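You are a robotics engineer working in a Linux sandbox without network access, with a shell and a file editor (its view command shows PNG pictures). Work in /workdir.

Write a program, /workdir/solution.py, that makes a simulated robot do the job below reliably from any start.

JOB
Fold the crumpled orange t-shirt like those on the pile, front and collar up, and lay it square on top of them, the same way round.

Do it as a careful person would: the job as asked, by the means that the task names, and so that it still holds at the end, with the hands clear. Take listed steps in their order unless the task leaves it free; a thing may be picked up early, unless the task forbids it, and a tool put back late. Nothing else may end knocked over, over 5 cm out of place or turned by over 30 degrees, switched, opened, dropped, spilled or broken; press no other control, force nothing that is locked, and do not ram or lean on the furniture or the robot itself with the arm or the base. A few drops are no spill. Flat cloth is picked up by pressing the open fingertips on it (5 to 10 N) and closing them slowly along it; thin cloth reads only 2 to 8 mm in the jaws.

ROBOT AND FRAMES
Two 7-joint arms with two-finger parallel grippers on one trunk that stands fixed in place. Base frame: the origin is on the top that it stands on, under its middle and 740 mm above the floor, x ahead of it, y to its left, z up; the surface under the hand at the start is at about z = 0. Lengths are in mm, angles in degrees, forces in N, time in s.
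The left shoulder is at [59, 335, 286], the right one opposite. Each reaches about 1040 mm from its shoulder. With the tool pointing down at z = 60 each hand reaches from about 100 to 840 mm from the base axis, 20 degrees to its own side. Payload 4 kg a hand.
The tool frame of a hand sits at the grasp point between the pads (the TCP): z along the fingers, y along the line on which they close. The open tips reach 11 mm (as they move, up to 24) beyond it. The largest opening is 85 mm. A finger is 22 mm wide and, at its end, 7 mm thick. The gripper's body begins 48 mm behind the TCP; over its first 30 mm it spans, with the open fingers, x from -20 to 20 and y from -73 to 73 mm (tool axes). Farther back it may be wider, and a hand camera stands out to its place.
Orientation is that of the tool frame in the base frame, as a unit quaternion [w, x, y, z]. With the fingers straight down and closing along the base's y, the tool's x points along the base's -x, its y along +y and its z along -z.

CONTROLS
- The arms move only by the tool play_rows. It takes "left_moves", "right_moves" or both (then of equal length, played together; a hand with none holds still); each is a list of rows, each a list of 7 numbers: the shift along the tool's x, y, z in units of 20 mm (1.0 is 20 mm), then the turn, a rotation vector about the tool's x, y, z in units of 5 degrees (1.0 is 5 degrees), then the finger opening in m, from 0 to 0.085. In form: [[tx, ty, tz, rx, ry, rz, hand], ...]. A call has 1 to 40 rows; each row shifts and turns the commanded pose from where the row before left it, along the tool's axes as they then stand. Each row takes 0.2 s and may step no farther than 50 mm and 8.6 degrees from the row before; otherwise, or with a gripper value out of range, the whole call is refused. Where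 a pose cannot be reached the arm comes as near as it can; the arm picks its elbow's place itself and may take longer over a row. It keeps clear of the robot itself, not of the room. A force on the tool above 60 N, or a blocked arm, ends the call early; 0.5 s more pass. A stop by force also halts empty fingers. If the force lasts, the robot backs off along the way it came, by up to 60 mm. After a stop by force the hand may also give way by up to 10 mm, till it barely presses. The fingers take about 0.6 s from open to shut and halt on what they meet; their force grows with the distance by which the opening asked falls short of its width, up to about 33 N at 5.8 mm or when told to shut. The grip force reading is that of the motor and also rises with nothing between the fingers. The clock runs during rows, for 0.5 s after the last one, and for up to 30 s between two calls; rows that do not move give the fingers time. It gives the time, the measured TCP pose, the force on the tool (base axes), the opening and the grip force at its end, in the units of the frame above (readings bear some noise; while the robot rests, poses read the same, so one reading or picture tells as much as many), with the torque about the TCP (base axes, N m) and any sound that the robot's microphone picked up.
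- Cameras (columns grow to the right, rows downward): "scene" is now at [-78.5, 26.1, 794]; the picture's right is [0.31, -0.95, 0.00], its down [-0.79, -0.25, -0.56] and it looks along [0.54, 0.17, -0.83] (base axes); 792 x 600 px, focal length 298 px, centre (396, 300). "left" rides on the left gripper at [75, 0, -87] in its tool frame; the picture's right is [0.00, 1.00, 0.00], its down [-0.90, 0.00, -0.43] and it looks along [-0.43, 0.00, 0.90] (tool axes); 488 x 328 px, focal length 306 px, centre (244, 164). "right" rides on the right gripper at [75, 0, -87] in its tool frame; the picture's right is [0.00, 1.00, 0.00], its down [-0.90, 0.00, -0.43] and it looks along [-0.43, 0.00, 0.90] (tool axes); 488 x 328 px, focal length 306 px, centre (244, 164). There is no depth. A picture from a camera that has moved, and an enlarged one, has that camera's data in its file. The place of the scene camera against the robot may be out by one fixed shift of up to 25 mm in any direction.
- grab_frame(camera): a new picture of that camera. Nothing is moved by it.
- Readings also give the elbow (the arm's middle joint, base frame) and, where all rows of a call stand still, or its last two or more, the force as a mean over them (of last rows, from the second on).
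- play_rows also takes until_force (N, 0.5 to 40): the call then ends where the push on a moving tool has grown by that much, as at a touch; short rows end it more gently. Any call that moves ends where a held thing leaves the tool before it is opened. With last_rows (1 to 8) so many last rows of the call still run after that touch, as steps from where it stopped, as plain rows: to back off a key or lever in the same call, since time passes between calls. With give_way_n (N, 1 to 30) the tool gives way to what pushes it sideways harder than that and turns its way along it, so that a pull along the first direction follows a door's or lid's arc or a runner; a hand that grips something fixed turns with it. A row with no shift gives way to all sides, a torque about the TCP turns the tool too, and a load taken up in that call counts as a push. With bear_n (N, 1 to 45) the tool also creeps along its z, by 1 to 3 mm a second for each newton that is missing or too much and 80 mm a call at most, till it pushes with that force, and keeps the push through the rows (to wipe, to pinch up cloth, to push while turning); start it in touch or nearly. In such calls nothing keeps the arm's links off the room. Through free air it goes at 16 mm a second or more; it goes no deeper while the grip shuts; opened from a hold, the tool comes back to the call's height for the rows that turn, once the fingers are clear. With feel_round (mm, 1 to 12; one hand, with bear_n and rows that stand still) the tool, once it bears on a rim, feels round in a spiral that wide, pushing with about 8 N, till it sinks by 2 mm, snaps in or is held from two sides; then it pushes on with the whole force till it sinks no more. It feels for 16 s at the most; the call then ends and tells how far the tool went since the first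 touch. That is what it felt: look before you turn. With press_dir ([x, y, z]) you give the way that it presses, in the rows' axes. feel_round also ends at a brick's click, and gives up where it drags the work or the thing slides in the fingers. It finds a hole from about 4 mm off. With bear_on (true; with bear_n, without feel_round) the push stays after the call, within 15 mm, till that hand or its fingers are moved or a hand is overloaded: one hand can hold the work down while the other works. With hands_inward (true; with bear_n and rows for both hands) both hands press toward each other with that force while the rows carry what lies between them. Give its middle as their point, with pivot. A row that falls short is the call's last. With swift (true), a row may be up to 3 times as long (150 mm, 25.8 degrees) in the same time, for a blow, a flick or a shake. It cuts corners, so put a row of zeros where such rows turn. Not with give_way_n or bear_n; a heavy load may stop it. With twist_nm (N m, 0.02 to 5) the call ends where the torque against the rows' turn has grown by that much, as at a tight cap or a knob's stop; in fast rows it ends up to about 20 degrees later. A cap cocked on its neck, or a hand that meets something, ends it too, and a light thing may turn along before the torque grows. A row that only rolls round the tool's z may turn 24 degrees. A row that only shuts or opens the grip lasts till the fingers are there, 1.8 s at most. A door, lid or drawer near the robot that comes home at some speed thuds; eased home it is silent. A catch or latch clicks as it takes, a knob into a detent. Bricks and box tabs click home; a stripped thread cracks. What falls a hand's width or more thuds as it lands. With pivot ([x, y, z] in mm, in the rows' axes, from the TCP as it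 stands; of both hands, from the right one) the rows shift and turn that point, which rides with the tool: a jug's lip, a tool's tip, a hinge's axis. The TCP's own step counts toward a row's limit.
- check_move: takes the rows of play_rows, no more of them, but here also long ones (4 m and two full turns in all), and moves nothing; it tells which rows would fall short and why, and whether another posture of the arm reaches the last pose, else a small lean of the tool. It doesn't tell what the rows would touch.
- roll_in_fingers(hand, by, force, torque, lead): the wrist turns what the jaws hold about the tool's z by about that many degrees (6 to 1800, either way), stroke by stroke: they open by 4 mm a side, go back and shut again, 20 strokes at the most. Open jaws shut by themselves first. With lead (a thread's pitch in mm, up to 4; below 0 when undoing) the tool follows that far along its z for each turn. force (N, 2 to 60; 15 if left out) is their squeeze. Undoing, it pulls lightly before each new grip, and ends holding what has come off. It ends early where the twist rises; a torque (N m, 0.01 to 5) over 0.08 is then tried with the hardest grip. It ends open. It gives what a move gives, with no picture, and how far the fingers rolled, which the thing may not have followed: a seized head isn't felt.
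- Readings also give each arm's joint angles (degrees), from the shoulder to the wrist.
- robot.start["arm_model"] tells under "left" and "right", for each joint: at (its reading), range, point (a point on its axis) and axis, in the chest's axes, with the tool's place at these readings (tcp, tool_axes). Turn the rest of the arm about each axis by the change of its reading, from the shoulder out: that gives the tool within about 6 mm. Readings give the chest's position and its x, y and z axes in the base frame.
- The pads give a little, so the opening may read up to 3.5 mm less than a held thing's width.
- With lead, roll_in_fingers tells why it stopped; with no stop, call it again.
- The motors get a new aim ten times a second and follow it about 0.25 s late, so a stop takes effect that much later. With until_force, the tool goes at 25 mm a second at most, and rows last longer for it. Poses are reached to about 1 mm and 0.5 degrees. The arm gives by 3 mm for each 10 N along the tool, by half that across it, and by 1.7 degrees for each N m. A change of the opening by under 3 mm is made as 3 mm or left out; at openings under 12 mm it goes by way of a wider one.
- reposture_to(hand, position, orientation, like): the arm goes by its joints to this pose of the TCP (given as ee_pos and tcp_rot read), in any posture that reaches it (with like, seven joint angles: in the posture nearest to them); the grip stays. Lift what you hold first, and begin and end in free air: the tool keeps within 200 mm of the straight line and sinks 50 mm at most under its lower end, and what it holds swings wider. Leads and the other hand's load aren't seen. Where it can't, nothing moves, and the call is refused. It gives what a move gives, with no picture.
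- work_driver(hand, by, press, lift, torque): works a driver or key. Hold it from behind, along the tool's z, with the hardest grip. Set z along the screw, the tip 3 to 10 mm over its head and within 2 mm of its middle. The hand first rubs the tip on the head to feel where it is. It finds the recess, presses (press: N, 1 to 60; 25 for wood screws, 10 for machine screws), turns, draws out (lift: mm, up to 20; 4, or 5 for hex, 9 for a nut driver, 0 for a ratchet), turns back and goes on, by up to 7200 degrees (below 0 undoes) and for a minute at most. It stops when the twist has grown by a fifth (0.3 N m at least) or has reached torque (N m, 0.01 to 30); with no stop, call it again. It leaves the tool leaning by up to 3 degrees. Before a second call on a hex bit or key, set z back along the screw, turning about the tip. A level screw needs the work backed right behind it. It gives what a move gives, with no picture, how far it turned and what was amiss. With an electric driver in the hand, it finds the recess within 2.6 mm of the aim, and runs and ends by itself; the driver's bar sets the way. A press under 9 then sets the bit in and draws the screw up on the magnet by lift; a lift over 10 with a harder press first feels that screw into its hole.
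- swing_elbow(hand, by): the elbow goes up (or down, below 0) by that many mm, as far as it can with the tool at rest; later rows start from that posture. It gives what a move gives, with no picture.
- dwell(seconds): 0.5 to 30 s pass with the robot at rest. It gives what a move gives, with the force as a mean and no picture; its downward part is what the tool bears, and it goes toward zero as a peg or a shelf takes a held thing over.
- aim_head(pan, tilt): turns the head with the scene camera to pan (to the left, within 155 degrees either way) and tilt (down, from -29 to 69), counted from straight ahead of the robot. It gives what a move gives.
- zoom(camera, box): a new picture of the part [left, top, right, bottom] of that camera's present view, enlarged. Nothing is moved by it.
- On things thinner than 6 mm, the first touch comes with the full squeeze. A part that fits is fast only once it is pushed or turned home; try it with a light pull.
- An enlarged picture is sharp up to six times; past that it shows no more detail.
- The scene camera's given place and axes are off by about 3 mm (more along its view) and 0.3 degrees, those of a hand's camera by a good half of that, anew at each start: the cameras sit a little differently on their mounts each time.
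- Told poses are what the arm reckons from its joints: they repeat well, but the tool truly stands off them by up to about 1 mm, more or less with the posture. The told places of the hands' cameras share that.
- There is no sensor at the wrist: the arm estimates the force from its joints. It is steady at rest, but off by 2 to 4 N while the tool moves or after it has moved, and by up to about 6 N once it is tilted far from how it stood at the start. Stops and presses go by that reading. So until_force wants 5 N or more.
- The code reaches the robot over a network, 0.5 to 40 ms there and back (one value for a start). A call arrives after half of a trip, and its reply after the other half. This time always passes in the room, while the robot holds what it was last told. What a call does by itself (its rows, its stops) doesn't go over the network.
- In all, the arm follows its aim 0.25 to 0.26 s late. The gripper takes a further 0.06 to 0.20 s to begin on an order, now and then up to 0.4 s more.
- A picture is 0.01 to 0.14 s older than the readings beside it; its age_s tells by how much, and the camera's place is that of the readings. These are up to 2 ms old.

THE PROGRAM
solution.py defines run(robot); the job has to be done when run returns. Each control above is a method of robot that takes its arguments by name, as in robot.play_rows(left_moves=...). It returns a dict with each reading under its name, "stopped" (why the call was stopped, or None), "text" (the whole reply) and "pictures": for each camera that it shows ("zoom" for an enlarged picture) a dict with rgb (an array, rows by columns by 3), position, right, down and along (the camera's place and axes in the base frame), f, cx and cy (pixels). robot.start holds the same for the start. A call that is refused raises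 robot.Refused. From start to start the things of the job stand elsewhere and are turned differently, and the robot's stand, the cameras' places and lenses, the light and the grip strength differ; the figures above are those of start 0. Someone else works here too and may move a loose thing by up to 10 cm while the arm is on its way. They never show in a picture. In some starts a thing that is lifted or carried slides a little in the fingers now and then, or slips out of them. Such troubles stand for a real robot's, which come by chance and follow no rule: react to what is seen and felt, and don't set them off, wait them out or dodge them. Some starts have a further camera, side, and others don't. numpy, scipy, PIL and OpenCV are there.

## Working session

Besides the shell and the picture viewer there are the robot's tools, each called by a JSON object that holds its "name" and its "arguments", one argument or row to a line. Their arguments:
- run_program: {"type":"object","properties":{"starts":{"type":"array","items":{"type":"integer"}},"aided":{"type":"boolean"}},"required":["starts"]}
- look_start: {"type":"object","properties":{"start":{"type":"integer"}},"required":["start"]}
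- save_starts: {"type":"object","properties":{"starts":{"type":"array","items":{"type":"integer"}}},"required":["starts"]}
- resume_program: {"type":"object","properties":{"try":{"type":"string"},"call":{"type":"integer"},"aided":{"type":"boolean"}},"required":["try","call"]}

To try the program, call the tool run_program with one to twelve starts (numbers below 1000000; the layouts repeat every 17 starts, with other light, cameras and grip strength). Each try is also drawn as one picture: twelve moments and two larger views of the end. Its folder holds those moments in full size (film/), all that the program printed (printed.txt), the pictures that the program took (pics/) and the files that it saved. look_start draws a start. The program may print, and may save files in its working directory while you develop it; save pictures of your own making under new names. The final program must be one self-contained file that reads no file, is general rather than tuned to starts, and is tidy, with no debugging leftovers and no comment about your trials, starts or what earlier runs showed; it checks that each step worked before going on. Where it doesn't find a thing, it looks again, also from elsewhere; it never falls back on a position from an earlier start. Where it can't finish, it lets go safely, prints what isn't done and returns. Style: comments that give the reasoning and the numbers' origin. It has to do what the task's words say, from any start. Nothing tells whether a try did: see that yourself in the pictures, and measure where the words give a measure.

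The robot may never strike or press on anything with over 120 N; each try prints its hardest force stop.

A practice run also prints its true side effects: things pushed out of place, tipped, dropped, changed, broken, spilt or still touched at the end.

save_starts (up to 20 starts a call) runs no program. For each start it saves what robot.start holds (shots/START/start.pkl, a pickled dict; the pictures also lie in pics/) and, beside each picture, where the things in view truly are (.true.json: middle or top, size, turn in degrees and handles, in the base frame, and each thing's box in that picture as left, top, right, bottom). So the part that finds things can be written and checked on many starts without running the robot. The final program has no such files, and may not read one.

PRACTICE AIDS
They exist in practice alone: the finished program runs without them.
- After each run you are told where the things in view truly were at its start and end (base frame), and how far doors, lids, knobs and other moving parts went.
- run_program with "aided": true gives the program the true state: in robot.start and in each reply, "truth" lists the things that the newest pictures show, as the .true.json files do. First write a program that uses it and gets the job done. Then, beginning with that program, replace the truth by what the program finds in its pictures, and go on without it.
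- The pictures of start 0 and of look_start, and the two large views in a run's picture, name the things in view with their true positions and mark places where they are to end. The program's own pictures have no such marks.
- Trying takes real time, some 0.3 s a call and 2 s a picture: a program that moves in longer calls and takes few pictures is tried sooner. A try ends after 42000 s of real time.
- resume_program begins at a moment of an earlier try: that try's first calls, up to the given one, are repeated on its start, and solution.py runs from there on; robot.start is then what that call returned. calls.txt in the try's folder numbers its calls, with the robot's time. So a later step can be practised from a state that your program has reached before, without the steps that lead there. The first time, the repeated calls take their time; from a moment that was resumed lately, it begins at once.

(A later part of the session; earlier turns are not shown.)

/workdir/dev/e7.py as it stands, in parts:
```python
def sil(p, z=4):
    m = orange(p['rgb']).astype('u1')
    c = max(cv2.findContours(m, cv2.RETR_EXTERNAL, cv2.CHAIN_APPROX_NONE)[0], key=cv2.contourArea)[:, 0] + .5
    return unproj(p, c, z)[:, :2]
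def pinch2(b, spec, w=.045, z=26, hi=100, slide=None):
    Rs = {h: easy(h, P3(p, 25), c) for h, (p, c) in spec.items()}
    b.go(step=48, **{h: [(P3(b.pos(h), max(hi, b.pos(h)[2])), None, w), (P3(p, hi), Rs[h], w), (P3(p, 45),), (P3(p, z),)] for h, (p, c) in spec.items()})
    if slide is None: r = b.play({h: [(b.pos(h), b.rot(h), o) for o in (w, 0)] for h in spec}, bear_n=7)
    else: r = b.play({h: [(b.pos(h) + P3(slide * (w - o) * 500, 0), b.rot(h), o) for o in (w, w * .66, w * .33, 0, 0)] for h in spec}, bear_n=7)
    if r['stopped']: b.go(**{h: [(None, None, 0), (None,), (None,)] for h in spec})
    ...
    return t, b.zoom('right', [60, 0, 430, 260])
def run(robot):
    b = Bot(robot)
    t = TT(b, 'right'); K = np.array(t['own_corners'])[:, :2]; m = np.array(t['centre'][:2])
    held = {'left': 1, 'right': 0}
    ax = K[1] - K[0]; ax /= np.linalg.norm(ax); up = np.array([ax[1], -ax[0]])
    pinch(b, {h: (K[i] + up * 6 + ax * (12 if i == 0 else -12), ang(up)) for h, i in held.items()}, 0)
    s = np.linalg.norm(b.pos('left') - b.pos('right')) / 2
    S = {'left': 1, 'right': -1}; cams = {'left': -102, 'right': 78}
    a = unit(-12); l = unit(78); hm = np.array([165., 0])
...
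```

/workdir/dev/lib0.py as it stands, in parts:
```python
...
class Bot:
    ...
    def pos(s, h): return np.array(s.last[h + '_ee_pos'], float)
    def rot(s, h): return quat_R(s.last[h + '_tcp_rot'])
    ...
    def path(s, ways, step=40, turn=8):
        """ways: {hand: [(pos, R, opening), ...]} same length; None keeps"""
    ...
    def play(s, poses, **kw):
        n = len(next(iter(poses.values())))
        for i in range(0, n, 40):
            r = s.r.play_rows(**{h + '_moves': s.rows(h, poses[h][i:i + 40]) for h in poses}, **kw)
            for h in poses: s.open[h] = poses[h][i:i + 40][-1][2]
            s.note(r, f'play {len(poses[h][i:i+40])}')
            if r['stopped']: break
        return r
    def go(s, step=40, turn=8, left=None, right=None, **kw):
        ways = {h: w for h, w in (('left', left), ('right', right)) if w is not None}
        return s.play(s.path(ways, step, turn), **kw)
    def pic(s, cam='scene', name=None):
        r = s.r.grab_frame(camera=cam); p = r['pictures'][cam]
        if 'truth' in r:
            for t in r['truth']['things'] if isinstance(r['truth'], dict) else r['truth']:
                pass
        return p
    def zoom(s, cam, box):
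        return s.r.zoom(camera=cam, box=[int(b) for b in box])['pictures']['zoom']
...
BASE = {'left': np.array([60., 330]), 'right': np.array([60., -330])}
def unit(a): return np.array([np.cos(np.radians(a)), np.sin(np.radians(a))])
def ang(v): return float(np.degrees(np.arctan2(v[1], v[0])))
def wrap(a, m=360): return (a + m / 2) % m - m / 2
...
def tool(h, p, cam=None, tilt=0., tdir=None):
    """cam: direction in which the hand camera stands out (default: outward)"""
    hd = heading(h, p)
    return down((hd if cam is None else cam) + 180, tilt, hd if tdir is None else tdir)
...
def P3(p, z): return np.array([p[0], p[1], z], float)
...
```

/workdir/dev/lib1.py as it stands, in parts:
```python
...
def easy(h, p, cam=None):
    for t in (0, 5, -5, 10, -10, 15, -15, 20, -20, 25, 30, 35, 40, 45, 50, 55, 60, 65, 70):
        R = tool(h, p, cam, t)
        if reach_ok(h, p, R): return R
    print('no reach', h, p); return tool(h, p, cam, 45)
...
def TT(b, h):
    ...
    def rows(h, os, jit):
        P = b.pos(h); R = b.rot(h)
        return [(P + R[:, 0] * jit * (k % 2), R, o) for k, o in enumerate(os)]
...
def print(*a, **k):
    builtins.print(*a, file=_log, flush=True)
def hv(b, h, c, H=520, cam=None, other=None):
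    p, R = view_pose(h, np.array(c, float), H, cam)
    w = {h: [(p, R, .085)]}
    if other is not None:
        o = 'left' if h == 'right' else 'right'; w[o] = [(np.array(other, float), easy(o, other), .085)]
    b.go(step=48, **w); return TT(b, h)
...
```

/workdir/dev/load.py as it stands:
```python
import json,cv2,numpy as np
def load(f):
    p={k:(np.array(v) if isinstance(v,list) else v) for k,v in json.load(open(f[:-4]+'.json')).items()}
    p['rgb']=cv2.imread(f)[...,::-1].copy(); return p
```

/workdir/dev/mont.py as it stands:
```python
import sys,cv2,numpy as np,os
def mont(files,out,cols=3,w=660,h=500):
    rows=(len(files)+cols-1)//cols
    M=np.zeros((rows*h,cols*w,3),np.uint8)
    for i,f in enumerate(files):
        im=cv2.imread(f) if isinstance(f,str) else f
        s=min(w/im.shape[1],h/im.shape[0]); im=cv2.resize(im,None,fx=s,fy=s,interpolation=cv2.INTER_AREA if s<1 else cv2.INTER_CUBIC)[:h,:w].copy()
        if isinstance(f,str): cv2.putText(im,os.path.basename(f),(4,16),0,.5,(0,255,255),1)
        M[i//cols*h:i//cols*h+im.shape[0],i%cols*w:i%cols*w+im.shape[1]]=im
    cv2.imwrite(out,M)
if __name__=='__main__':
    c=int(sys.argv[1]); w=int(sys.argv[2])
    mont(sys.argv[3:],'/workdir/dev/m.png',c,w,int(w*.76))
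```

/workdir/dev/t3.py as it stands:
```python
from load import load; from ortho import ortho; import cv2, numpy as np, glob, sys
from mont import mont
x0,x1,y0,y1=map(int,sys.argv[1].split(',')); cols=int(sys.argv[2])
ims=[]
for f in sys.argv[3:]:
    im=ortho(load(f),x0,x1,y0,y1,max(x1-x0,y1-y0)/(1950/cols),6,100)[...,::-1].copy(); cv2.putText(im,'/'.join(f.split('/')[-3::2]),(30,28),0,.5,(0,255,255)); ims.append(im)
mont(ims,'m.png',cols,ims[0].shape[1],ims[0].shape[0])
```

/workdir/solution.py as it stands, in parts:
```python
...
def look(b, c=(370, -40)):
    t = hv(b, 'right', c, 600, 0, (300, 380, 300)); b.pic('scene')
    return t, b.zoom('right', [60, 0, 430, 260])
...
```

```bash
cd /workdir; cat runs/012_start11/log.txt; ls runs/012_start11/pics | grep png | tr '\n' ' '; cd dev; python3 t3.py 60,620,-330,230 2 $(ls ../runs/012_start11/pics/*zoom.png | head -4)
```

```text
   own [[243, -187, 13], [291, 118, 11], [583, 169, 19], [556, -296, 4]] neck [492.0, -68.0, 13.0] open 0.73 top 27.0
[6s t=97.9] play 16  [295, 104, 26] F[1, 0, 0] o45.1 g0 | [252, -176, 26] F[-1, -2, 3] o45.1 g0
[19s t=99.5] play 2  [296, 104, 26] F[2, -1, 7] o2.8 g33 | [253, -175, 27] F[0, -1, 7] o2.8 g34
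[54s t=103.7] play 15  [614, 51, 444] F[-2, -3, 0] o2.8 g34 | [552, -230, 446] F[0, 0, -1] o2.5 g34
[92s t=108.4] play 21  [195, 138, 31] F[2, -1, 1] o2.8 g34 | [136, -136, 33] F[-1, -2, 0] o2.5 g34
[103s t=110.3] play 5  [196, 138, 112] F[0, 0, -1] o39.5 g0 | [137, -136, 112] F[0, -1, -2] o40.3 g0
[106s t=113.8] play 15  [301, 380, 299] F[1, -1, 0] o84.8 g0 | [239, -39, 490] F[-1, -2, 0] o85.1 g0
   own [[110, -150, 3], [180, 154, 6], [524, 108, 1], [411, -237, 4]] neck [552.0, -74.0, 2.0] open 0.93 top 34.0
pose [151.82134926  -1.46692138] -10.27342742388954 sleeve 197.51153627415098 346.5373491847217
[113s t=117.8] play 14  [528, 130, 27] F[0, 0, 4] o40.0 g0 | [192, 146, 26] F[0, -1, 3] o40.0 g0
[126s t=119.1] play 2  [528, 129, 28] F[0, -1, 6] o3.1 g34 | [192, 146, 27] F[-1, -4, 7] o2.8 g34
[159s t=122.2] play 13  [495, -41, 32] F[1, 1, 2] o3.1 g34 | [177, 60, 32] F[0, -1, 2] o2.8 g34
[178s t=124.4] play 6  [495, -42, 152] F[0, 0, 0] o25.2 g0 | [177, 60, 152] F[-2, -1, -1] o24.9 g0
[180s t=127.1] play 11  [300, 380, 300] F[1, -1, 0] o85.1 g0 | [238, -42, 490] F[-1, -1, -1] o85.1 g0
   own [[108, -133, 3], [163, 53, 20], [500, -20, 9], [407, -235, 2]] neck [553.0, -64.0, 2.0] open 0.75 top 28.0
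pose [140.11129721  21.70250351] -11.726259031778898 sleeve 197.2574950353967 340.38071202225007
[187s t=131.9] play 17  [123, -129, 24] F[0, 0, 5] o40.0 g1 | [434, -240, 27] F[0, -1, 0] o40.3 g0
[204s t=133.4] play 5  [127, -111, 26] F[-1, -4, 8] o3.9 g7 | [439, -222, 26] F[-2, -3, 9] o3.1 g34
[237s t=136.5] play 13  [144, -26, 34] F[2, 0, 2] o3.6 g6 | [472, -48, 33] F[-1, -3, 1] o3.1 g34
[253s t=138.6] play 6  [145, -26, 155] F[1, -1, -1] o24.9 g0 | [472, -49, 153] F[-1, -1, -1] o25.2 g0
[258s t=142.0] play 10  [301, 379, 300] F[0, -1, 0] o85.1 g0 | [240, -39, 489] F[-1, 0, -1] o85.1 g0
   own [[129, -9, 15], [161, 50, 20], [505, 0, 12], [447, -58, 19]] neck [552.0, -65.0, 2.0] open 0.52 top 37.0
strip 178.22805786132812 432.9033508300781
{'left': np.float64(414.14312433728503), 'right': np.float64(413.5572932027751)}
[268s t=147.1] play 17  [556, 6, 34] F[1, -1, 2] o45.1 g0 | [526, -128, 32] F[0, -1, -1] o45.1 g0
[286s t=149.2] play 2  [557, 6, 27] F[1, 1, 6] o0.3 g34 | [527, -127, 28] F[-2, -1, 7] o2.0 g34
[325s t=153.7] play 20  [188, 85, 45] F[0, 0, 2] o0.3 g34 | [161, -54, 45] F[-1, -2, 1] o2.0 g34
[344s t=156.0] play 6  [188, 85, 166] F[0, 0, -1] o30.5 g0 | [161, -54, 166] F[0, -2, 0] o30.0 g0
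[346s t=159.1] play 13  [300, 379, 301] F[1, -2, 1] o85.1 g0 | [199, -29, 489] F[-1, -1, -2] o85.1 g0
   own [[144, -13, 14], [169, 38, 14], [296, 45, 8], [254, -45, 9]] neck [163.0, 15.0, 6.0] open 0.26 top 45.0
{'name': 'small t-shirt', 'centre': [257.0, 2.0, 15.0], 'corners': [[372.0, 66.0, 14.0], [186.0, 104.0, 16.0], [132.0, -68.0, 3.0], [327.0, -103.0, 8.0]], 'top_z': 45.0, 'own_corners': [[144.0, -13.0, 14.0], [169.0, 38.0, 14.0], [296.0, 45.0, 8.0], [254.0, -45.0, 9.0]], 'lies_open': 0.26, 'neck': [163.0, 15.0, 6.0]}
size 183.37549020366973 215.09605831622042
[353s t=163.2] play 15  [299, 379, 301] F[0, -2, -1] o85.1 g0 | [349, -21, 34] F[0, -1, 0] o55.2 g0
[378s t=165.7] play 2  [299, 379, 301] F[0, -2, 0] o85.1 g0 | [349, -20, 28] F[-2, -2, 8] o3.6 g33
[425s t=171.0] play 23  [301, 199, 250] F[2, 2, 0] o85.1 g0 | [202, 8, 327] F[0, -3, -1] o3.6 g34
   own [[207, -35, 70], [267, 38, 64], [209, 73, 81], [212, -38, 193]] neck [191.0, 8.0, 115.0] open 0.13 top 320.0
[475s t=177.4] play 28  [301, 199, 250] F[2, 2, 1] o85.1 g0 | [349, -556, 330] F[0, -1, -2] o3.1 g34
[517s t=181.7] play 19  [301, 199, 250] F[2, 2, 0] o85.1 g0 | [29, -556, 78] F[0, -2, -1] o3.1 g33
[533s t=183.9] play 6  [301, 199, 250] F[2, 2, 0] o85.1 g0 | [18, -586, 178] F[0, -2, 1] o30.5 g0
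[534s t=186.2] play 7  [301, 199, 250] F[2, 2, 0] o85.1 g0 | [147, -515, 451] F[0, -1, -1] o85.1 g0
   own [[268, -486, 50], [247, -607, 43], [247, -634, 21], [152, -500, 56]] neck [217.0, -568.0, 56.0] open 0.26 top 92.0
{'name': 'small t-shirt', 'centre': [141.0, -552.0, 58.0], 'corners': [[268.0, -486.0, 50.0], [41.0, -479.0, 48.0], [30.0, -584.0, 57.0], [226.0, -661.0, 30.0]], 'top_z': 92.0, 'own_corners': [[268.0, -486.0, 50.0], [247.0, -607.0, 43.0], [247.0, -634.0, 21.0], [152.0, -500.0, 56.0]], 'lies_open': 0.26, 'neck': [217.0, -568.0, 56.0]}
050_scene.png 051_right.png 060_right.png 061_scene.png 062_zoom.png 067_left.png 068_right.png 071_right.png 072_scene.png 073_zoom.png 078_right.png 079_left.png 082_right.png 083_scene.png 084_zoom.png 089_left.png 090_right.png 093_right.png 094_scene.png 095_zoom.png 100_left.png 101_scene.png 103_scene.png 105_scene.png 106_right.png 109_right.png 110_zoom.png 111_scene.png 
```

View /workdir/runs/012_start11/film.png

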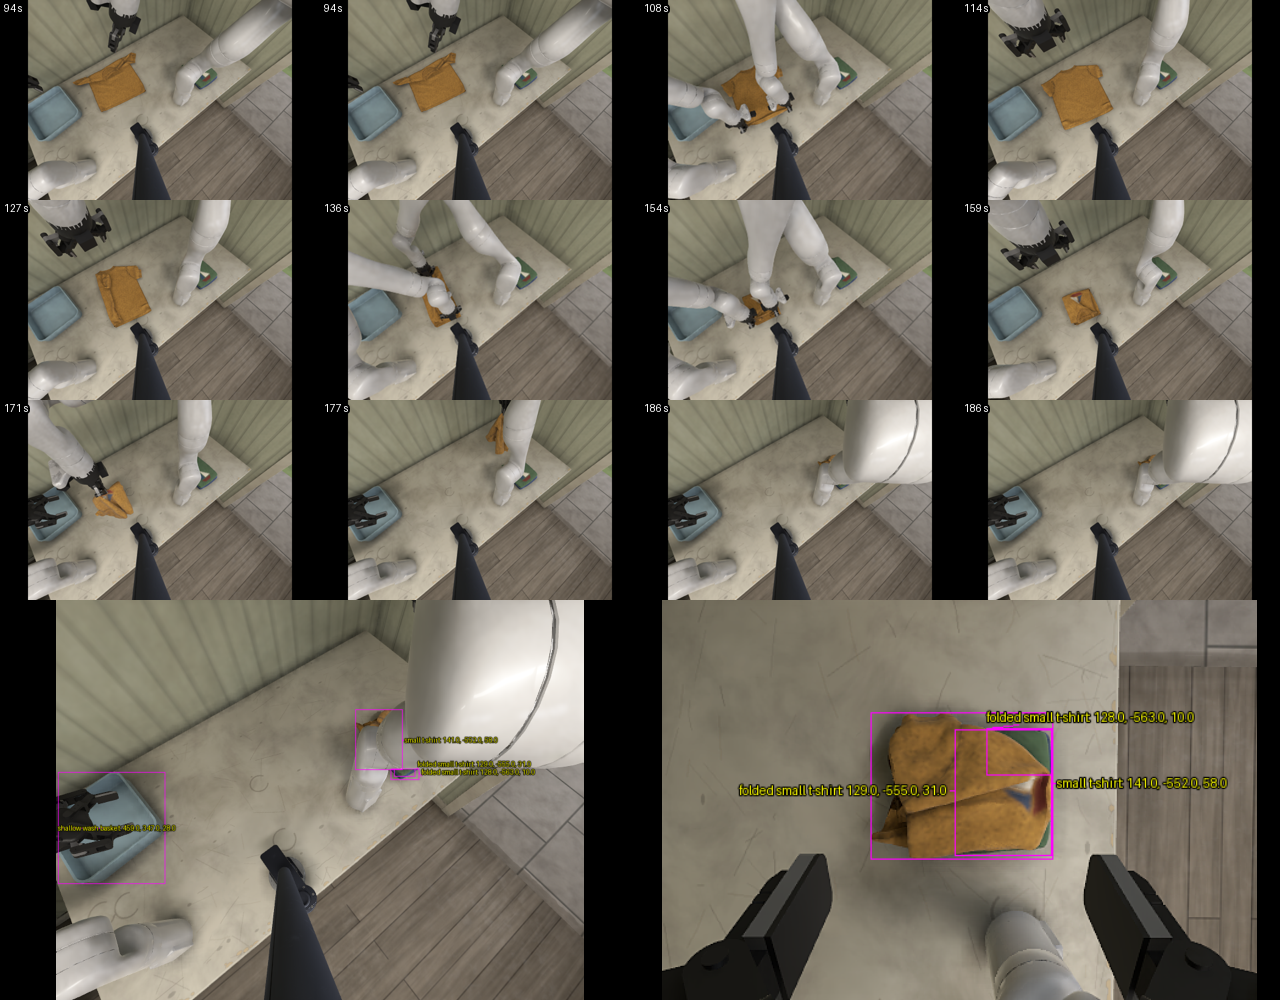

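View /workdir/dev/m.png

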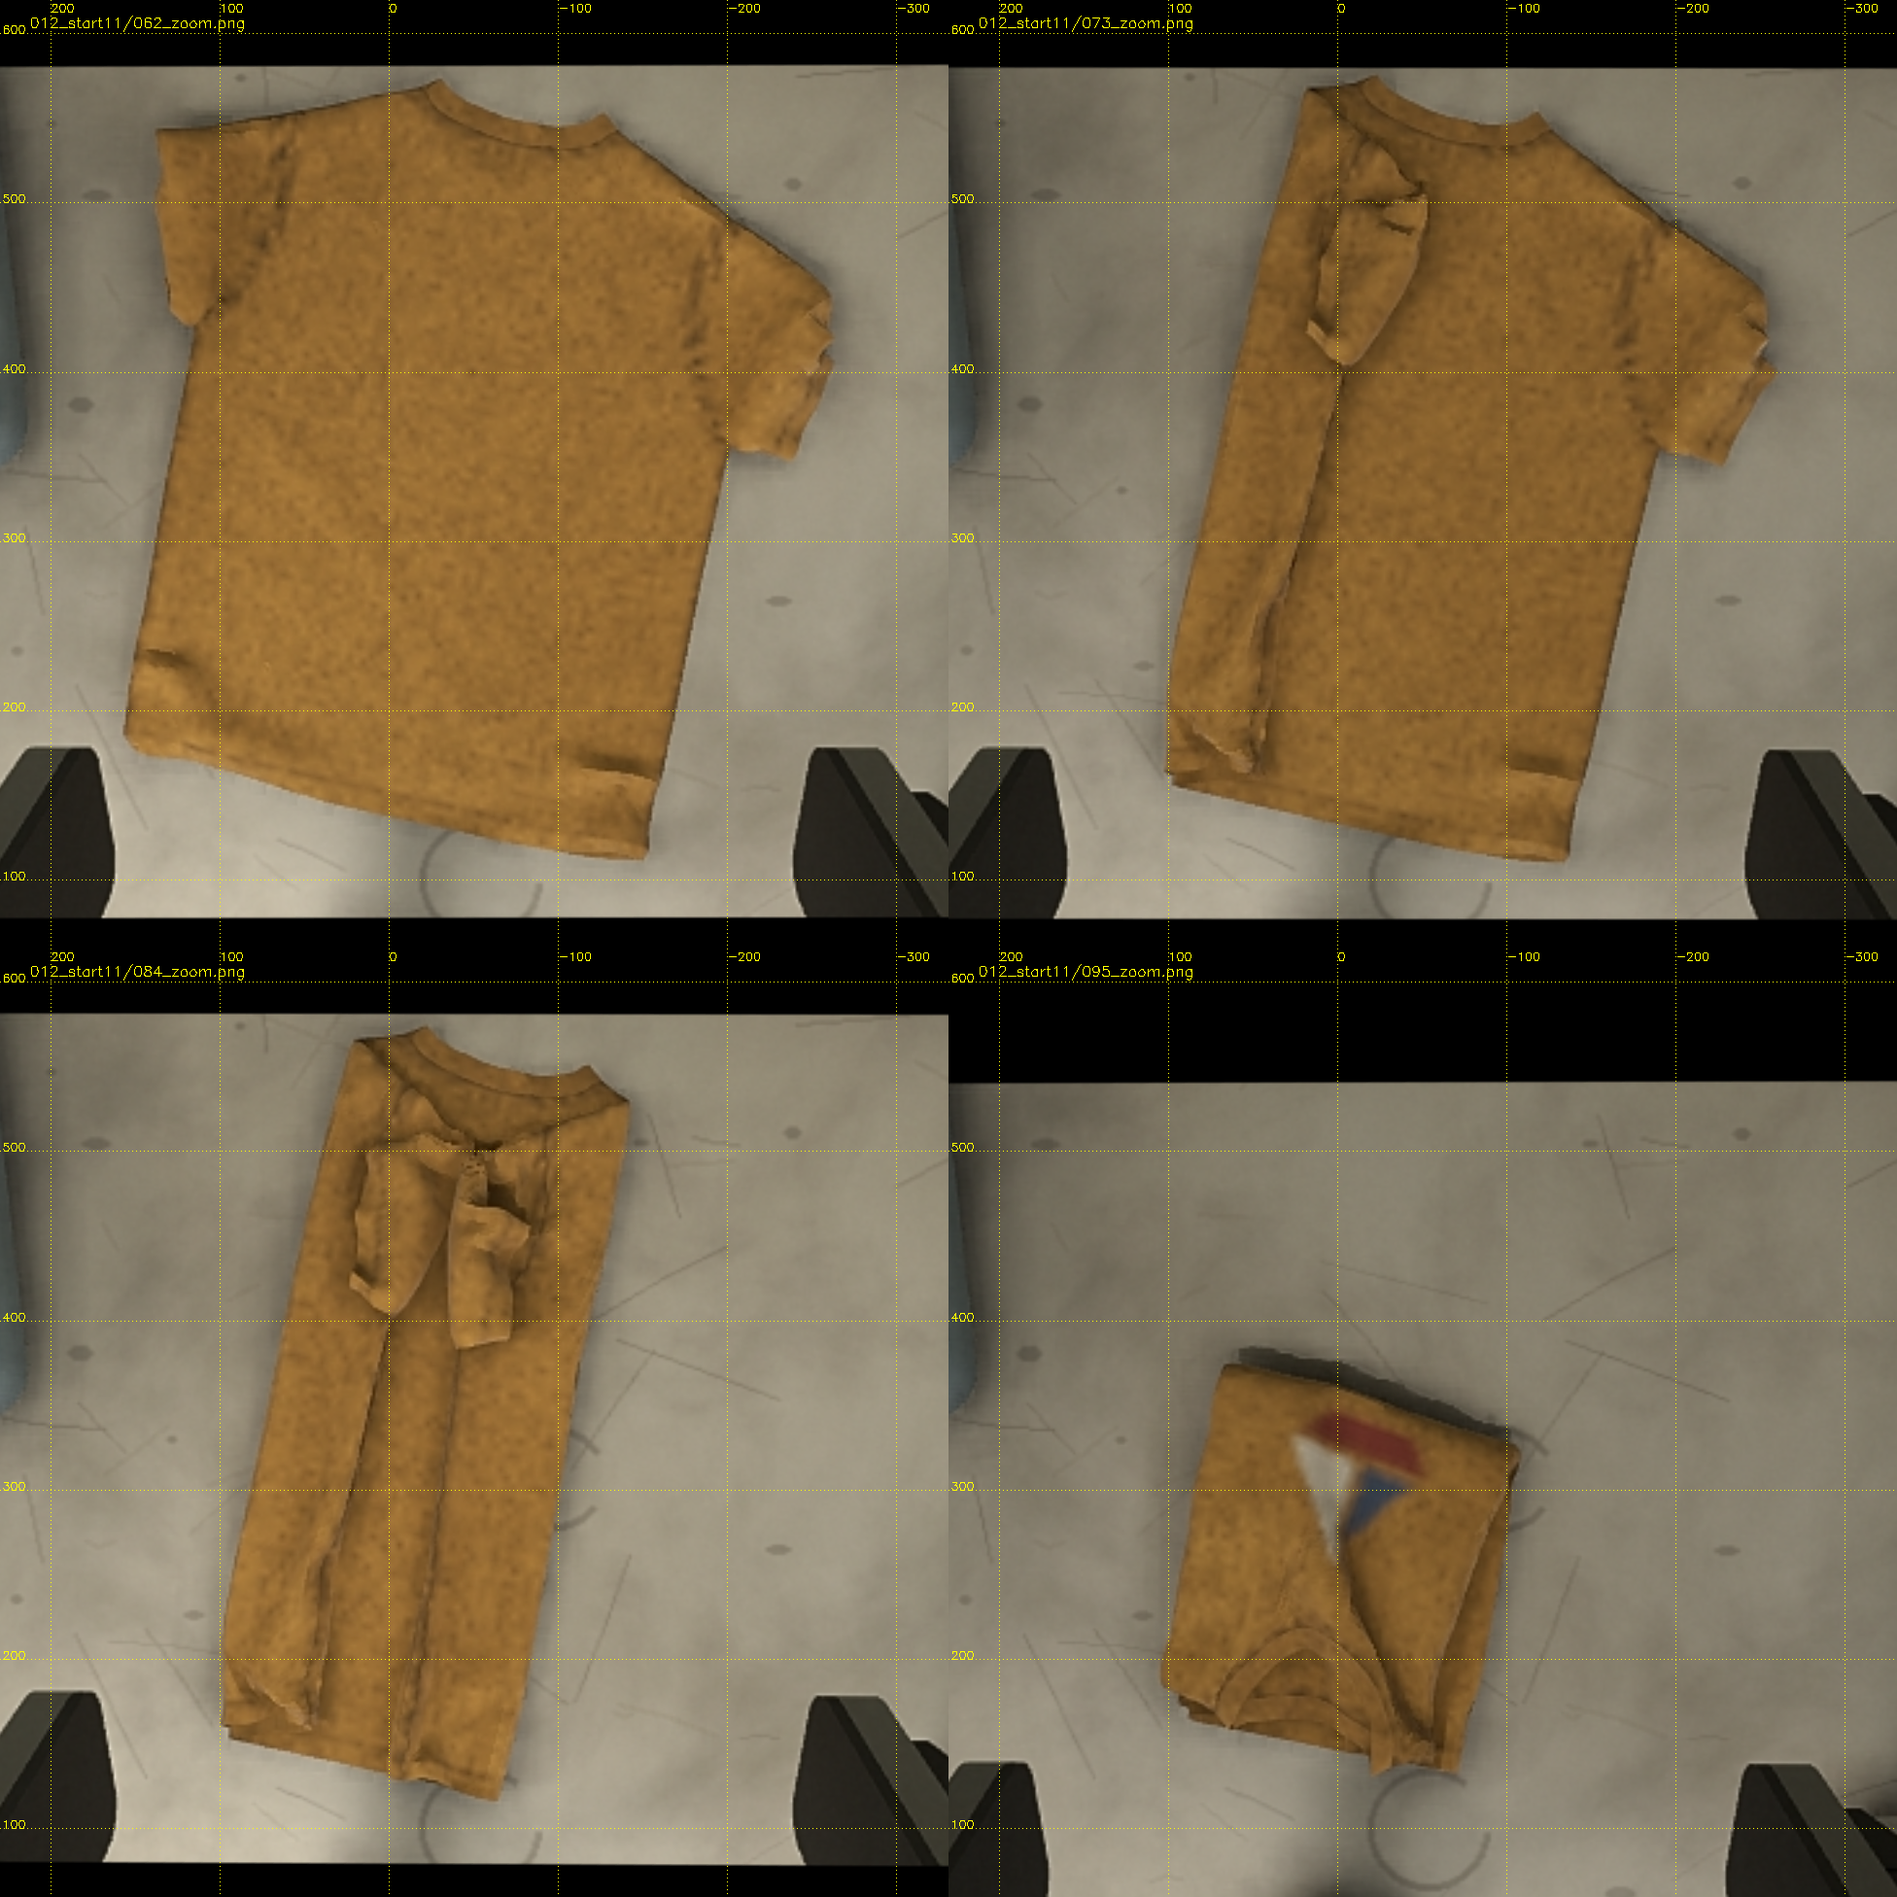

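```bash
cd /workdir/dev; P=../runs/012_start11/pics; python3 mont.py 3 640 $P/089_left.png $P/090_right.png $P/100_left.png $P/101_scene.png $P/106_right.png $P/110_zoom.png; python3 - <<'E'
import cv2
m=cv2.imread('m.png'); z=cv2.imread('../runs/012_start11/pics/101_scene.png')[150:400,180:480]
m[486:486+486,:583]=cv2.resize(z,(583,486),interpolation=cv2.INTER_CUBIC); cv2.imwrite('m.png',m)
E
```

```text
(no output)
```

View /workdir/dev/m.png

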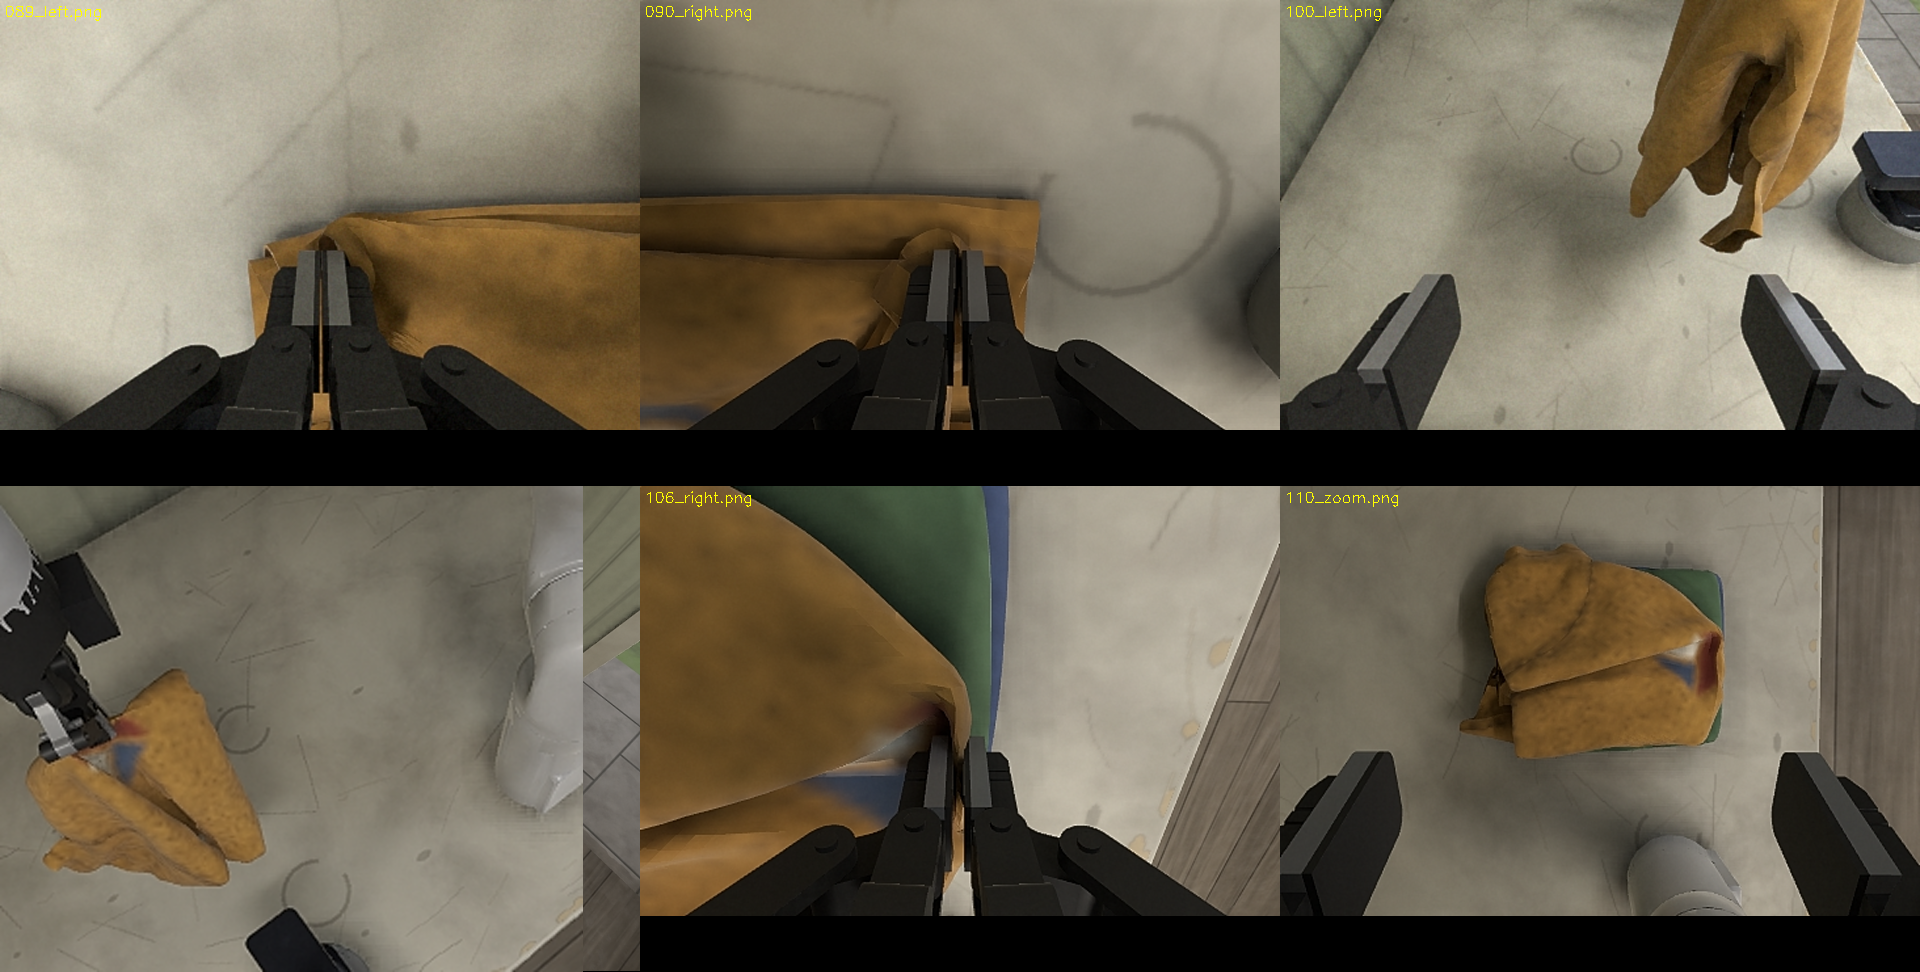

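```bash
cd /workdir; sed -n '36,90p' runs/012_start11/calls.txt | tr '\n' ';'; python3 - <<'E'
s=open('dev/e7.py').read()
open('dev/lib2.py','w').write(s[:s.index('def run(robot)')]+'''
def rect(C, a0):
    (c, (w, L), th) = cv2.minAreaRect(C.astype('f')); a = unit(a0 + wrap(th - a0, 90)); l = np.array([-a[1], a[0]])
    print('rect', np.round(c), round(ang(a)), 'len', np.ptp(C @ a).round(), 'wid', np.ptp(C @ l).round())
    return np.array(c), a, l, np.ptp(C @ a), np.ptp(C @ l)
def wipe(b, dirs, w=.016, far=35, up=90, dz=0):
    b.go(step=12, **{h: [(b.pos(h) + P3(d * 5, 0), None, w), (b.pos(h) + P3(d * 10, 0),), (b.pos(h) + P3(d * far, dz),)] for h, d in dirs.items()})
    b.go(step=45, **{h: [(b.pos(h) + [0, 0, up],)] for h in dirs})
''')
E
cat > dev/e8.py <<'E'
def run(robot):
    b = Bot(robot); h = 'right'
    C = sil(b.zoom('right', [60, 0, 430, 260]), 12); c, a, l, L, w = rect(C, -12)
    g = c + a * (L / 2 - 12)
    pinch2(b, {h: (g, ang(l))}, .045, z=32)
    ax = g - a * 120; ways = []; d0 = ang(a)
    key = np.array([[*ax, d0], [330, -60, -50], [400, -200, -75], [440, -380, -85], [445, -480, -110], [430, -535, -150], [400, -555, -179]])
    for x, y, d in key[1:]:
        p = P3(np.array([x, y]) + unit(d) * 120, 34); ways.append((p, easy(h, p, d + 90)))
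    b.go(step=25, right=ways[:3]); b.pic('scene')
    b.go(step=25, right=ways[3:], left=[((330, 200, 350), tool('left', (330, 200), -90, 30)), ((400, -50, 400), tool('left', (400, -50), -90, 30)), ((420, -200, 400), tool('left', (420, -200), -90, 30))]); TT(b, 'left'); b.pic('scene')
    b.go(step=20, right=[(p, easy(h, p, -89)) for p in ((262, -555, 85), (200, -555, 85), (120, -555, 80), (25, -555, 76))]); TT(b, 'left'); b.pic('right')
    wipe(b, {h: unit(181)})
    t = hv(b, 'right', (150, -640), 560, -89); print(t); b.zoom('right', [100, 60, 400, 300]); b.pic('scene')
E
cat dev/lib0.py dev/kin.py dev/lib1.py dev/lib2.py dev/e8.py > solution.py
```

```text
36 93.7 s grab_frame;37 97.9 s play_rows;38 99.5 s play_rows;39 103.7 s play_rows;40 108.4 s play_rows;41 110.3 s play_rows;42 113.8 s play_rows;43 113.8 s grab_frame;44 113.9 s grab_frame;45 113.9 s zoom;46 117.8 s play_rows;47 119.1 s play_rows;48 122.2 s play_rows;49 122.2 s grab_frame;50 122.3 s grab_frame;51 124.4 s play_rows;52 127.1 s play_rows;53 127.1 s grab_frame;54 127.1 s grab_frame;55 127.2 s zoom;56 131.9 s play_rows;57 133.4 s play_rows;58 136.5 s play_rows;59 136.5 s grab_frame;60 136.5 s grab_frame;61 138.6 s play_rows;62 142.0 s play_rows;63 142.0 s grab_frame;64 142.0 s grab_frame;65 142.0 s zoom;66 147.1 s play_rows;67 149.2 s play_rows;68 153.7 s play_rows;69 153.7 s grab_frame;70 153.8 s grab_frame;71 156.0 s play_rows;72 159.1 s play_rows;73 159.2 s grab_frame;74 159.2 s grab_frame;75 159.2 s zoom;76 163.2 s play_rows;77 165.7 s play_rows;78 171.0 s play_rows;79 171.0 s grab_frame;80 171.0 s grab_frame;81 177.4 s play_rows;82 177.4 s grab_frame;83 181.7 s play_rows;84 181.7 s grab_frame;85 181.7 s grab_frame;86 183.9 s play_rows;87 186.2 s play_rows;88 186.2 s grab_frame;89 186.2 s zoom;90 186.2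 s grab_frame;
```

{"name": "resume_program", "arguments": {
  "try": "012_start11",
  "call": 75,
  "aided": true
}}

```text
start 11: the program ran to its end; ended at 187 s after 17 calls; force stops 0; side effects: none; picture: runs/013_start11/film.png
truly, at the start (base frame, mm): small t-shirt middle [142.0, -131.0, 24.0], its own corners (two of the hem, then the upper outer ends) [[150.0, -65.0, 1.0], [63.0, -131.0, 1.0], [192.0, -173.0, 1.0], [89.0, -117.0, 11.0]], the middle of its top edge [182.0, -124.0, 2.0], 22% lying open; folded small t-shirt middle [129.0, -555.0, 31.0], turned -89.0 degrees; folded small t-shirt middle [128.0, -563.0, 10.0], turned -91.0 degrees
truly, at the end (base frame, mm): small t-shirt middle [106.0, -540.0, 40.0], its own corners (two of the hem, then the upper outer ends) [[208.0, -484.0, 15.0], [206.0, -541.0, 16.0], [103.0, -588.0, 49.0], [99.0, -493.0, 37.0]], the middle of its top edge [172.0, -519.0, 6.0], 25% lying open
```

```bash
cd /workdir; D=$(ls -d runs/* | tail -1); echo $D; cat $D/log.txt; ls $D/pics | grep png | tr '\n' ' '; python3 dev/mont.py 3 640 $(ls $D/pics/*.png | grep -v scene | tail -6)
```

```text
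runs/013_start11
rect [251.  -1.] -11 len 215.0 wid 183.0
[7s t=163.2] play 15  [299, 379, 301] F[0, -2, -1] o85.1 g0 | [344, -20, 32] F[0, -1, 1] o45.1 g0
[24s t=164.9] play 2  [299, 379, 301] F[0, -2, 0] o85.1 g0 | [345, -19, 30] F[-1, -1, 7] o3.9 g34
[80s t=169.7] play 21  [299, 379, 301] F[0, -2, -1] o85.1 g0 | [448, -500, 33] F[0, -2, 0] o3.6 g34
[176s t=177.3] play 32  [422, -200, 400] F[1, 0, 0] o85.1 g0 | [280, -556, 35] F[0, -1, 1] o3.6 g34
   own [[461, -465, 15], [463, -524, 16], [355, -588, 8], [348, -492, 9]] neck [446.0, -501.0, 6.0] open 0.26 top 44.0
[221s t=181.3] play 17  [422, -200, 400] F[1, 0, 0] o85.1 g0 | [25, -555, 76] F[0, -2, 0] o3.6 g34
   own [[209, -484, 15], [205, -541, 16], [102, -587, 49], [99, -496, 39]] neck [184.0, -520.0, 6.0] open 0.24 top 75.0
[236s t=182.9] play 5  [422, -200, 400] F[1, 0, 0] o85.1 g0 | [-10, -556, 75] F[0, -2, 0] o15.7 g0
[243s t=183.8] play 2  [422, -200, 400] F[1, 0, 0] o85.1 g0 | [-10, -556, 165] F[0, 0, 0] o15.7 g0
[250s t=186.6] play 7  [422, -200, 400] F[1, -1, 0] o85.1 g0 | [149, -516, 449] F[0, -2, 0] o85.1 g0
   own [[208, -484, 15], [206, -541, 16], [103, -588, 49], [99, -493, 37]] neck [172.0, -519.0, 6.0] open 0.25 top 74.0
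{'name': 'small t-shirt', 'centre': [106.0, -540.0, 40.0], 'corners': [[223.0, -593.0, 14.0], [195.0, -426.0, 14.0], [8.0, -475.0, 54.0], [33.0, -639.0, 52.0]], 'top_z': 74.0, 'own_corners': [[208.0, -484.0, 15.0], [206.0, -541.0, 16.0], [103.0, -588.0, 49.0], [99.0, -493.0, 37.0]], 'lies_open': 0.25, 'neck': [172.0, -519.0, 6.0]}
098_zoom.png 099_zoom.png 104_scene.png 106_left.png 107_scene.png 109_left.png 110_right.png 114_right.png 115_zoom.png 116_scene.png 
```

View /workdir/dev/m.png

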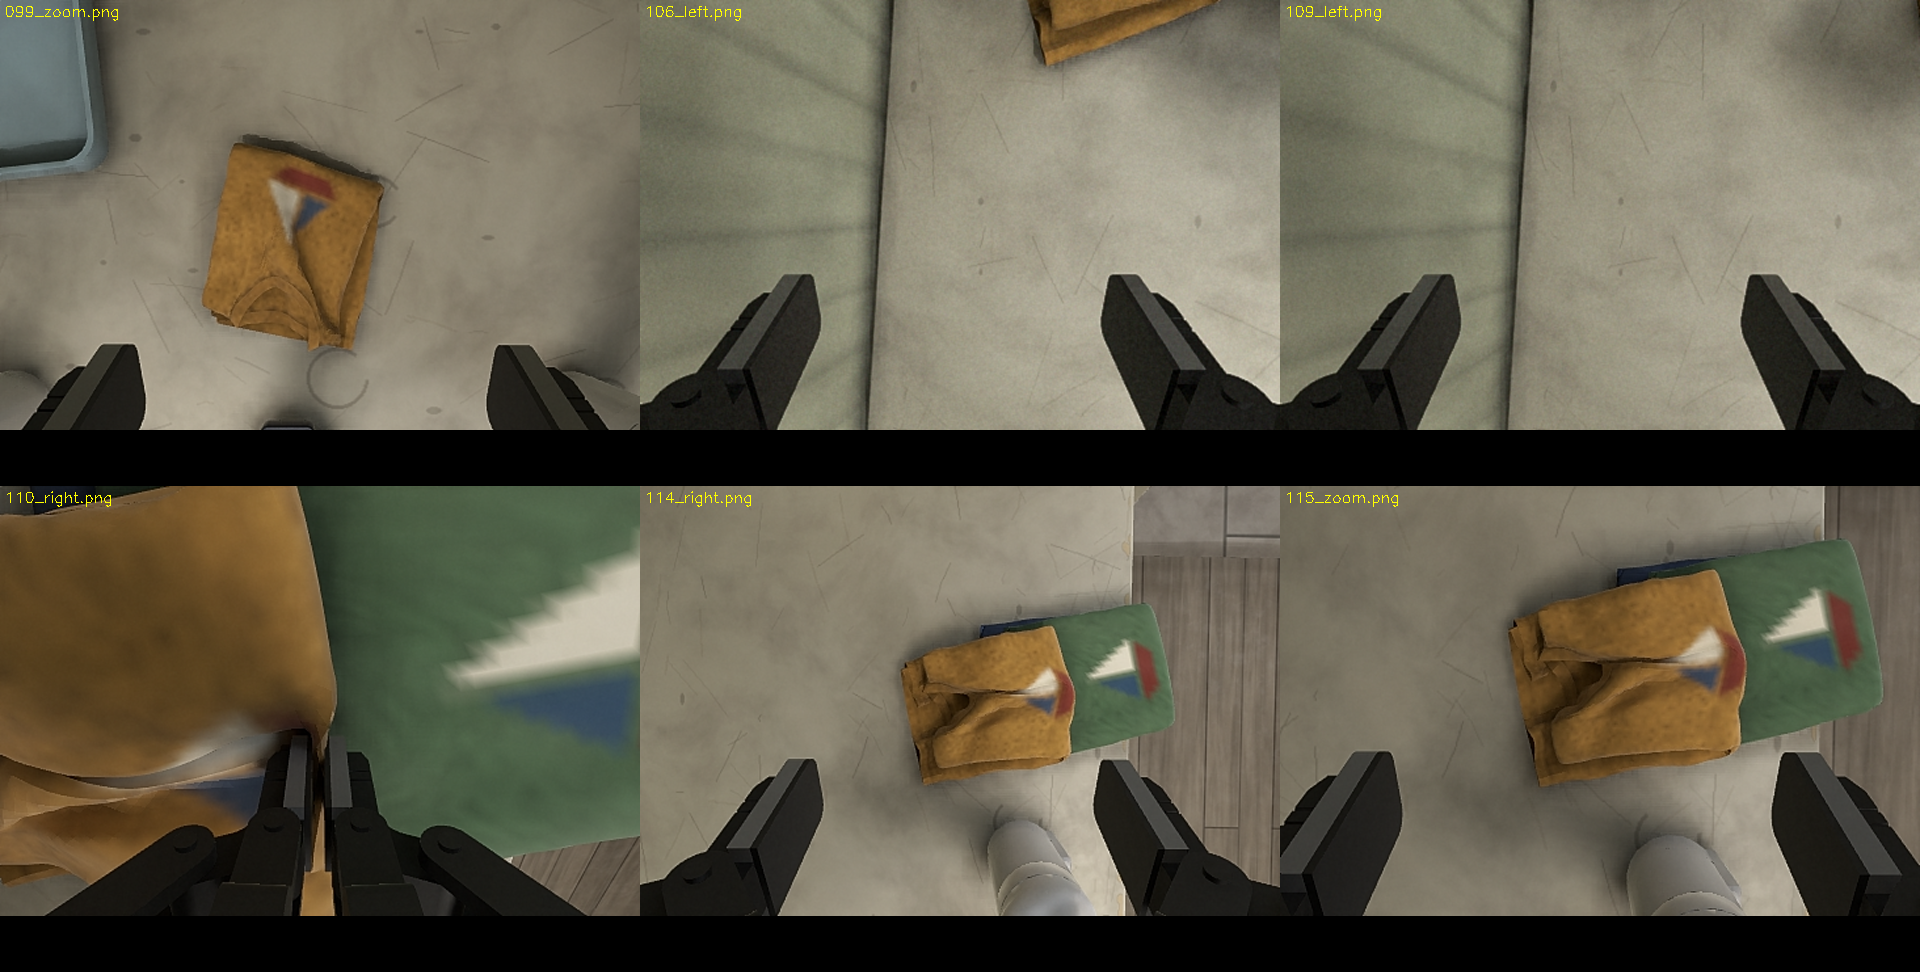

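```bash
cd /workdir; cat >> dev/lib2.py <<'E'
def frame(z, x):
    z = np.array(z, float); z /= np.linalg.norm(z); x = np.array(x, float); x -= z * (x @ z); x /= np.linalg.norm(x)
    return np.stack([x, np.cross(z, x), z], 1)
S = {'left': 1, 'right': -1}
def pinch3(b, spec, w=.045, z=26, hi=100, slide=None):
    b.go(step=48, **{h: [(P3(b.pos(h), max(hi, b.pos(h)[2])), None, w), (P3(p, hi), R, w), (P3(p, 50),), (P3(p, z),)] for h, (p, R) in spec.items()})
    if slide is None: r = b.play({h: [(b.pos(h), b.rot(h), o) for o in (w, 0)] for h in spec}, bear_n=7)
    else: r = b.play({h: [(b.pos(h) + P3(slide * (w - o) * 500, 0), b.rot(h), o) for o in (w, w * .66, w * .33, 0, 0, 0)] for h in spec}, bear_n=7)
    if r['stopped']: b.go(**{h: [(None, None, 0), (None,), (None,)] for h in spec})
E
cat > dev/e9.py <<'E'
def run(robot):
    b = Bot(robot)
    C = sil(b.zoom('right', [60, 0, 430, 260]), 8); c, a, l, L, w = rect(C, -12); hm = c - a * L / 2
    def W(x, y): return hm + l * x + a * y
    def V(h, lean=0, splay=0, cam=1): return frame(P3(a * np.tan(np.radians(lean)) - S[h] * l * np.tan(np.radians(splay)), -1), P3(l * S[h] * cam, 0))
    pinch3(b, {h: (W(S[h] * 68, 10), V(h)) for h in BASE}, .04, 30, slide=a)
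    ways = {h: [] for h in BASE}
    for t in np.linspace(0, np.pi, 11)[1:]:
        for h in BASE: ways[h].append((P3(W(S[h] * 70, 30 + (L - 15 - 28 - 30) * (1 - np.cos(t)) / 2), 28 + 22 * t / np.pi + 150 * np.sin(t)),))
    b.go(step=35, **ways); b.pic('left'); b.pic('right')
    wipe(b, {h: a for h in BASE})
    t, p = look(b, (430, -50)); print(t)
    C = sil(p, 10); c, a, l, L, w = rect(C, -12); hm = c - a * L / 2
    pinch3(b, {h: (W(S[h] * 66, L - 25), V(h)) for h in BASE}, .045, 32, slide=-a)
    def two(y, z, lean, s=68): return {h: (P3(W(S[h] * s, y), z), V(h, lean)) for h in BASE}
    def seq(*ws, **k): b.go(**k, **{h: [w[h] for w in ws] for h in BASE})
    seq(two(L - 70, 110, 0), two(60, 200, 0), two(30, 265, 0), two(100, 265, 0), step=30); b.go(**{h: [(None,)] * 3 for h in BASE}); TT(b, 'left'); b.pic('right'); b.pic('scene')
    seq(two(100, 225, 0), two(80, 205, 5), two(20, 160, 15), two(-50, 90, 30), two(-90, 48, 35), step=20); TT(b, 'left'); b.pic('right')
    wipe(b, {h: -a for h in BASE})
    t, p = look(b, (330, -30)); print(t)
    C = sil(p, 10); c, a, l, L, w = rect(C, -12); hm = c - a * L / 2
    pinch3(b, {h: (W(S[h] * 66, 25), V(h, 0, 15, -S[h])) for h in BASE}, .045, 34, slide=a)
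    Rs = {h: b.rot(h) for h in BASE}
    seq({h: (P3(W(S[h] * 68, 80), 120),) for h in BASE}, {h: (P3(W(S[h] * 68, 170), 305),) for h in BASE}, step=30)
    def at(x, y, z, dl, dr=(0, .2, -1)): return {'left': ((x, y + 68, z), frame(dl, (.5 * -dl[0], -1, 0))), 'right': ((x, y - 68, z), frame(dr, (0, -1, 0)))}
    seq(at(400, -250, 305, (-.2, -.5, -1)), at(380, -555, 305, (-.3, -.7, -.6)), at(200, -555, 305, (-.7, -.55, -.3), (-.3, 0, -1)), step=35)
    w = at(65, -555, 300, (-.85, -.5, -.15), (-.5, 0, -1)); P = b.path({h: [w[h]] for h in BASE}, 20)
    print(robot.check_move(**{h + '_moves': b.rows(h, P[h]) for h in BASE})['text'])
    b.play(P); b.go(**{h: [(None,)] * 3 for h in BASE}); TT(b, 'left'); b.pic('right'); b.pic('scene'); print(b.last['text'])
    seq(at(65, -555, 255, (-.85, -.5, -.15), (-.5, 0, -1)), at(85, -555, 235, (-.8, -.5, -.2), (-.5, 0, -1)), at(140, -555, 180, (-.7, -.5, -.4), (-.5, 0, -1)), at(200, -555, 115, (-.55, -.5, -.6), (-.5, 0, -1)), at(228, -555, 88, (-.5, -.5, -.65), (-.5, 0, -1)), step=20); TT(b, 'left'); b.pic('right')
    wipe(b, {h: unit(1) for h in BASE}, dz=10)
    t = hv(b, 'right', (150, -640), 560, -89, (400, 0, 350)); print(t); b.zoom('right', [100, 60, 400, 300]); b.pic('scene')
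E
cat dev/lib0.py dev/kin.py dev/lib1.py dev/lib2.py dev/e9.py > solution.py
```

```text
(no output)
```

{"name": "resume_program", "arguments": {
  "try": "012_start11",
  "call": 65,
  "aided": true
}}

```text
start 11: the program ran to its end; ended at 215 s after 47 calls; force stops 0; side effects: none; picture: runs/014_start11/film.png
truly, at the start (base frame, mm): small t-shirt middle [142.0, -131.0, 24.0], its own corners (two of the hem, then the upper outer ends) [[150.0, -65.0, 1.0], [63.0, -131.0, 1.0], [192.0, -173.0, 1.0], [89.0, -117.0, 11.0]], the middle of its top edge [182.0, -124.0, 2.0], 22% lying open; folded small t-shirt middle [129.0, -555.0, 31.0], turned -89.0 degrees; folded small t-shirt middle [128.0, -563.0, 10.0], turned -91.0 degrees
truly, at the end (base frame, mm): small t-shirt middle [169.0, -580.0, 43.0], its own corners (two of the hem, then the upper outer ends) [[177.0, -578.0, 91.0], [117.0, -661.0, 25.0], [282.0, -462.0, 1.0], [181.0, -667.0, 7.0]], the middle of its top edge [300.0, -576.0, 4.0], 39% lying open; folded small t-shirt middle [129.0, -555.0, 31.0], turned -89.0 degrees; folded small t-shirt middle [128.0, -563.0, 10.0], turned -91.0 degrees
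```

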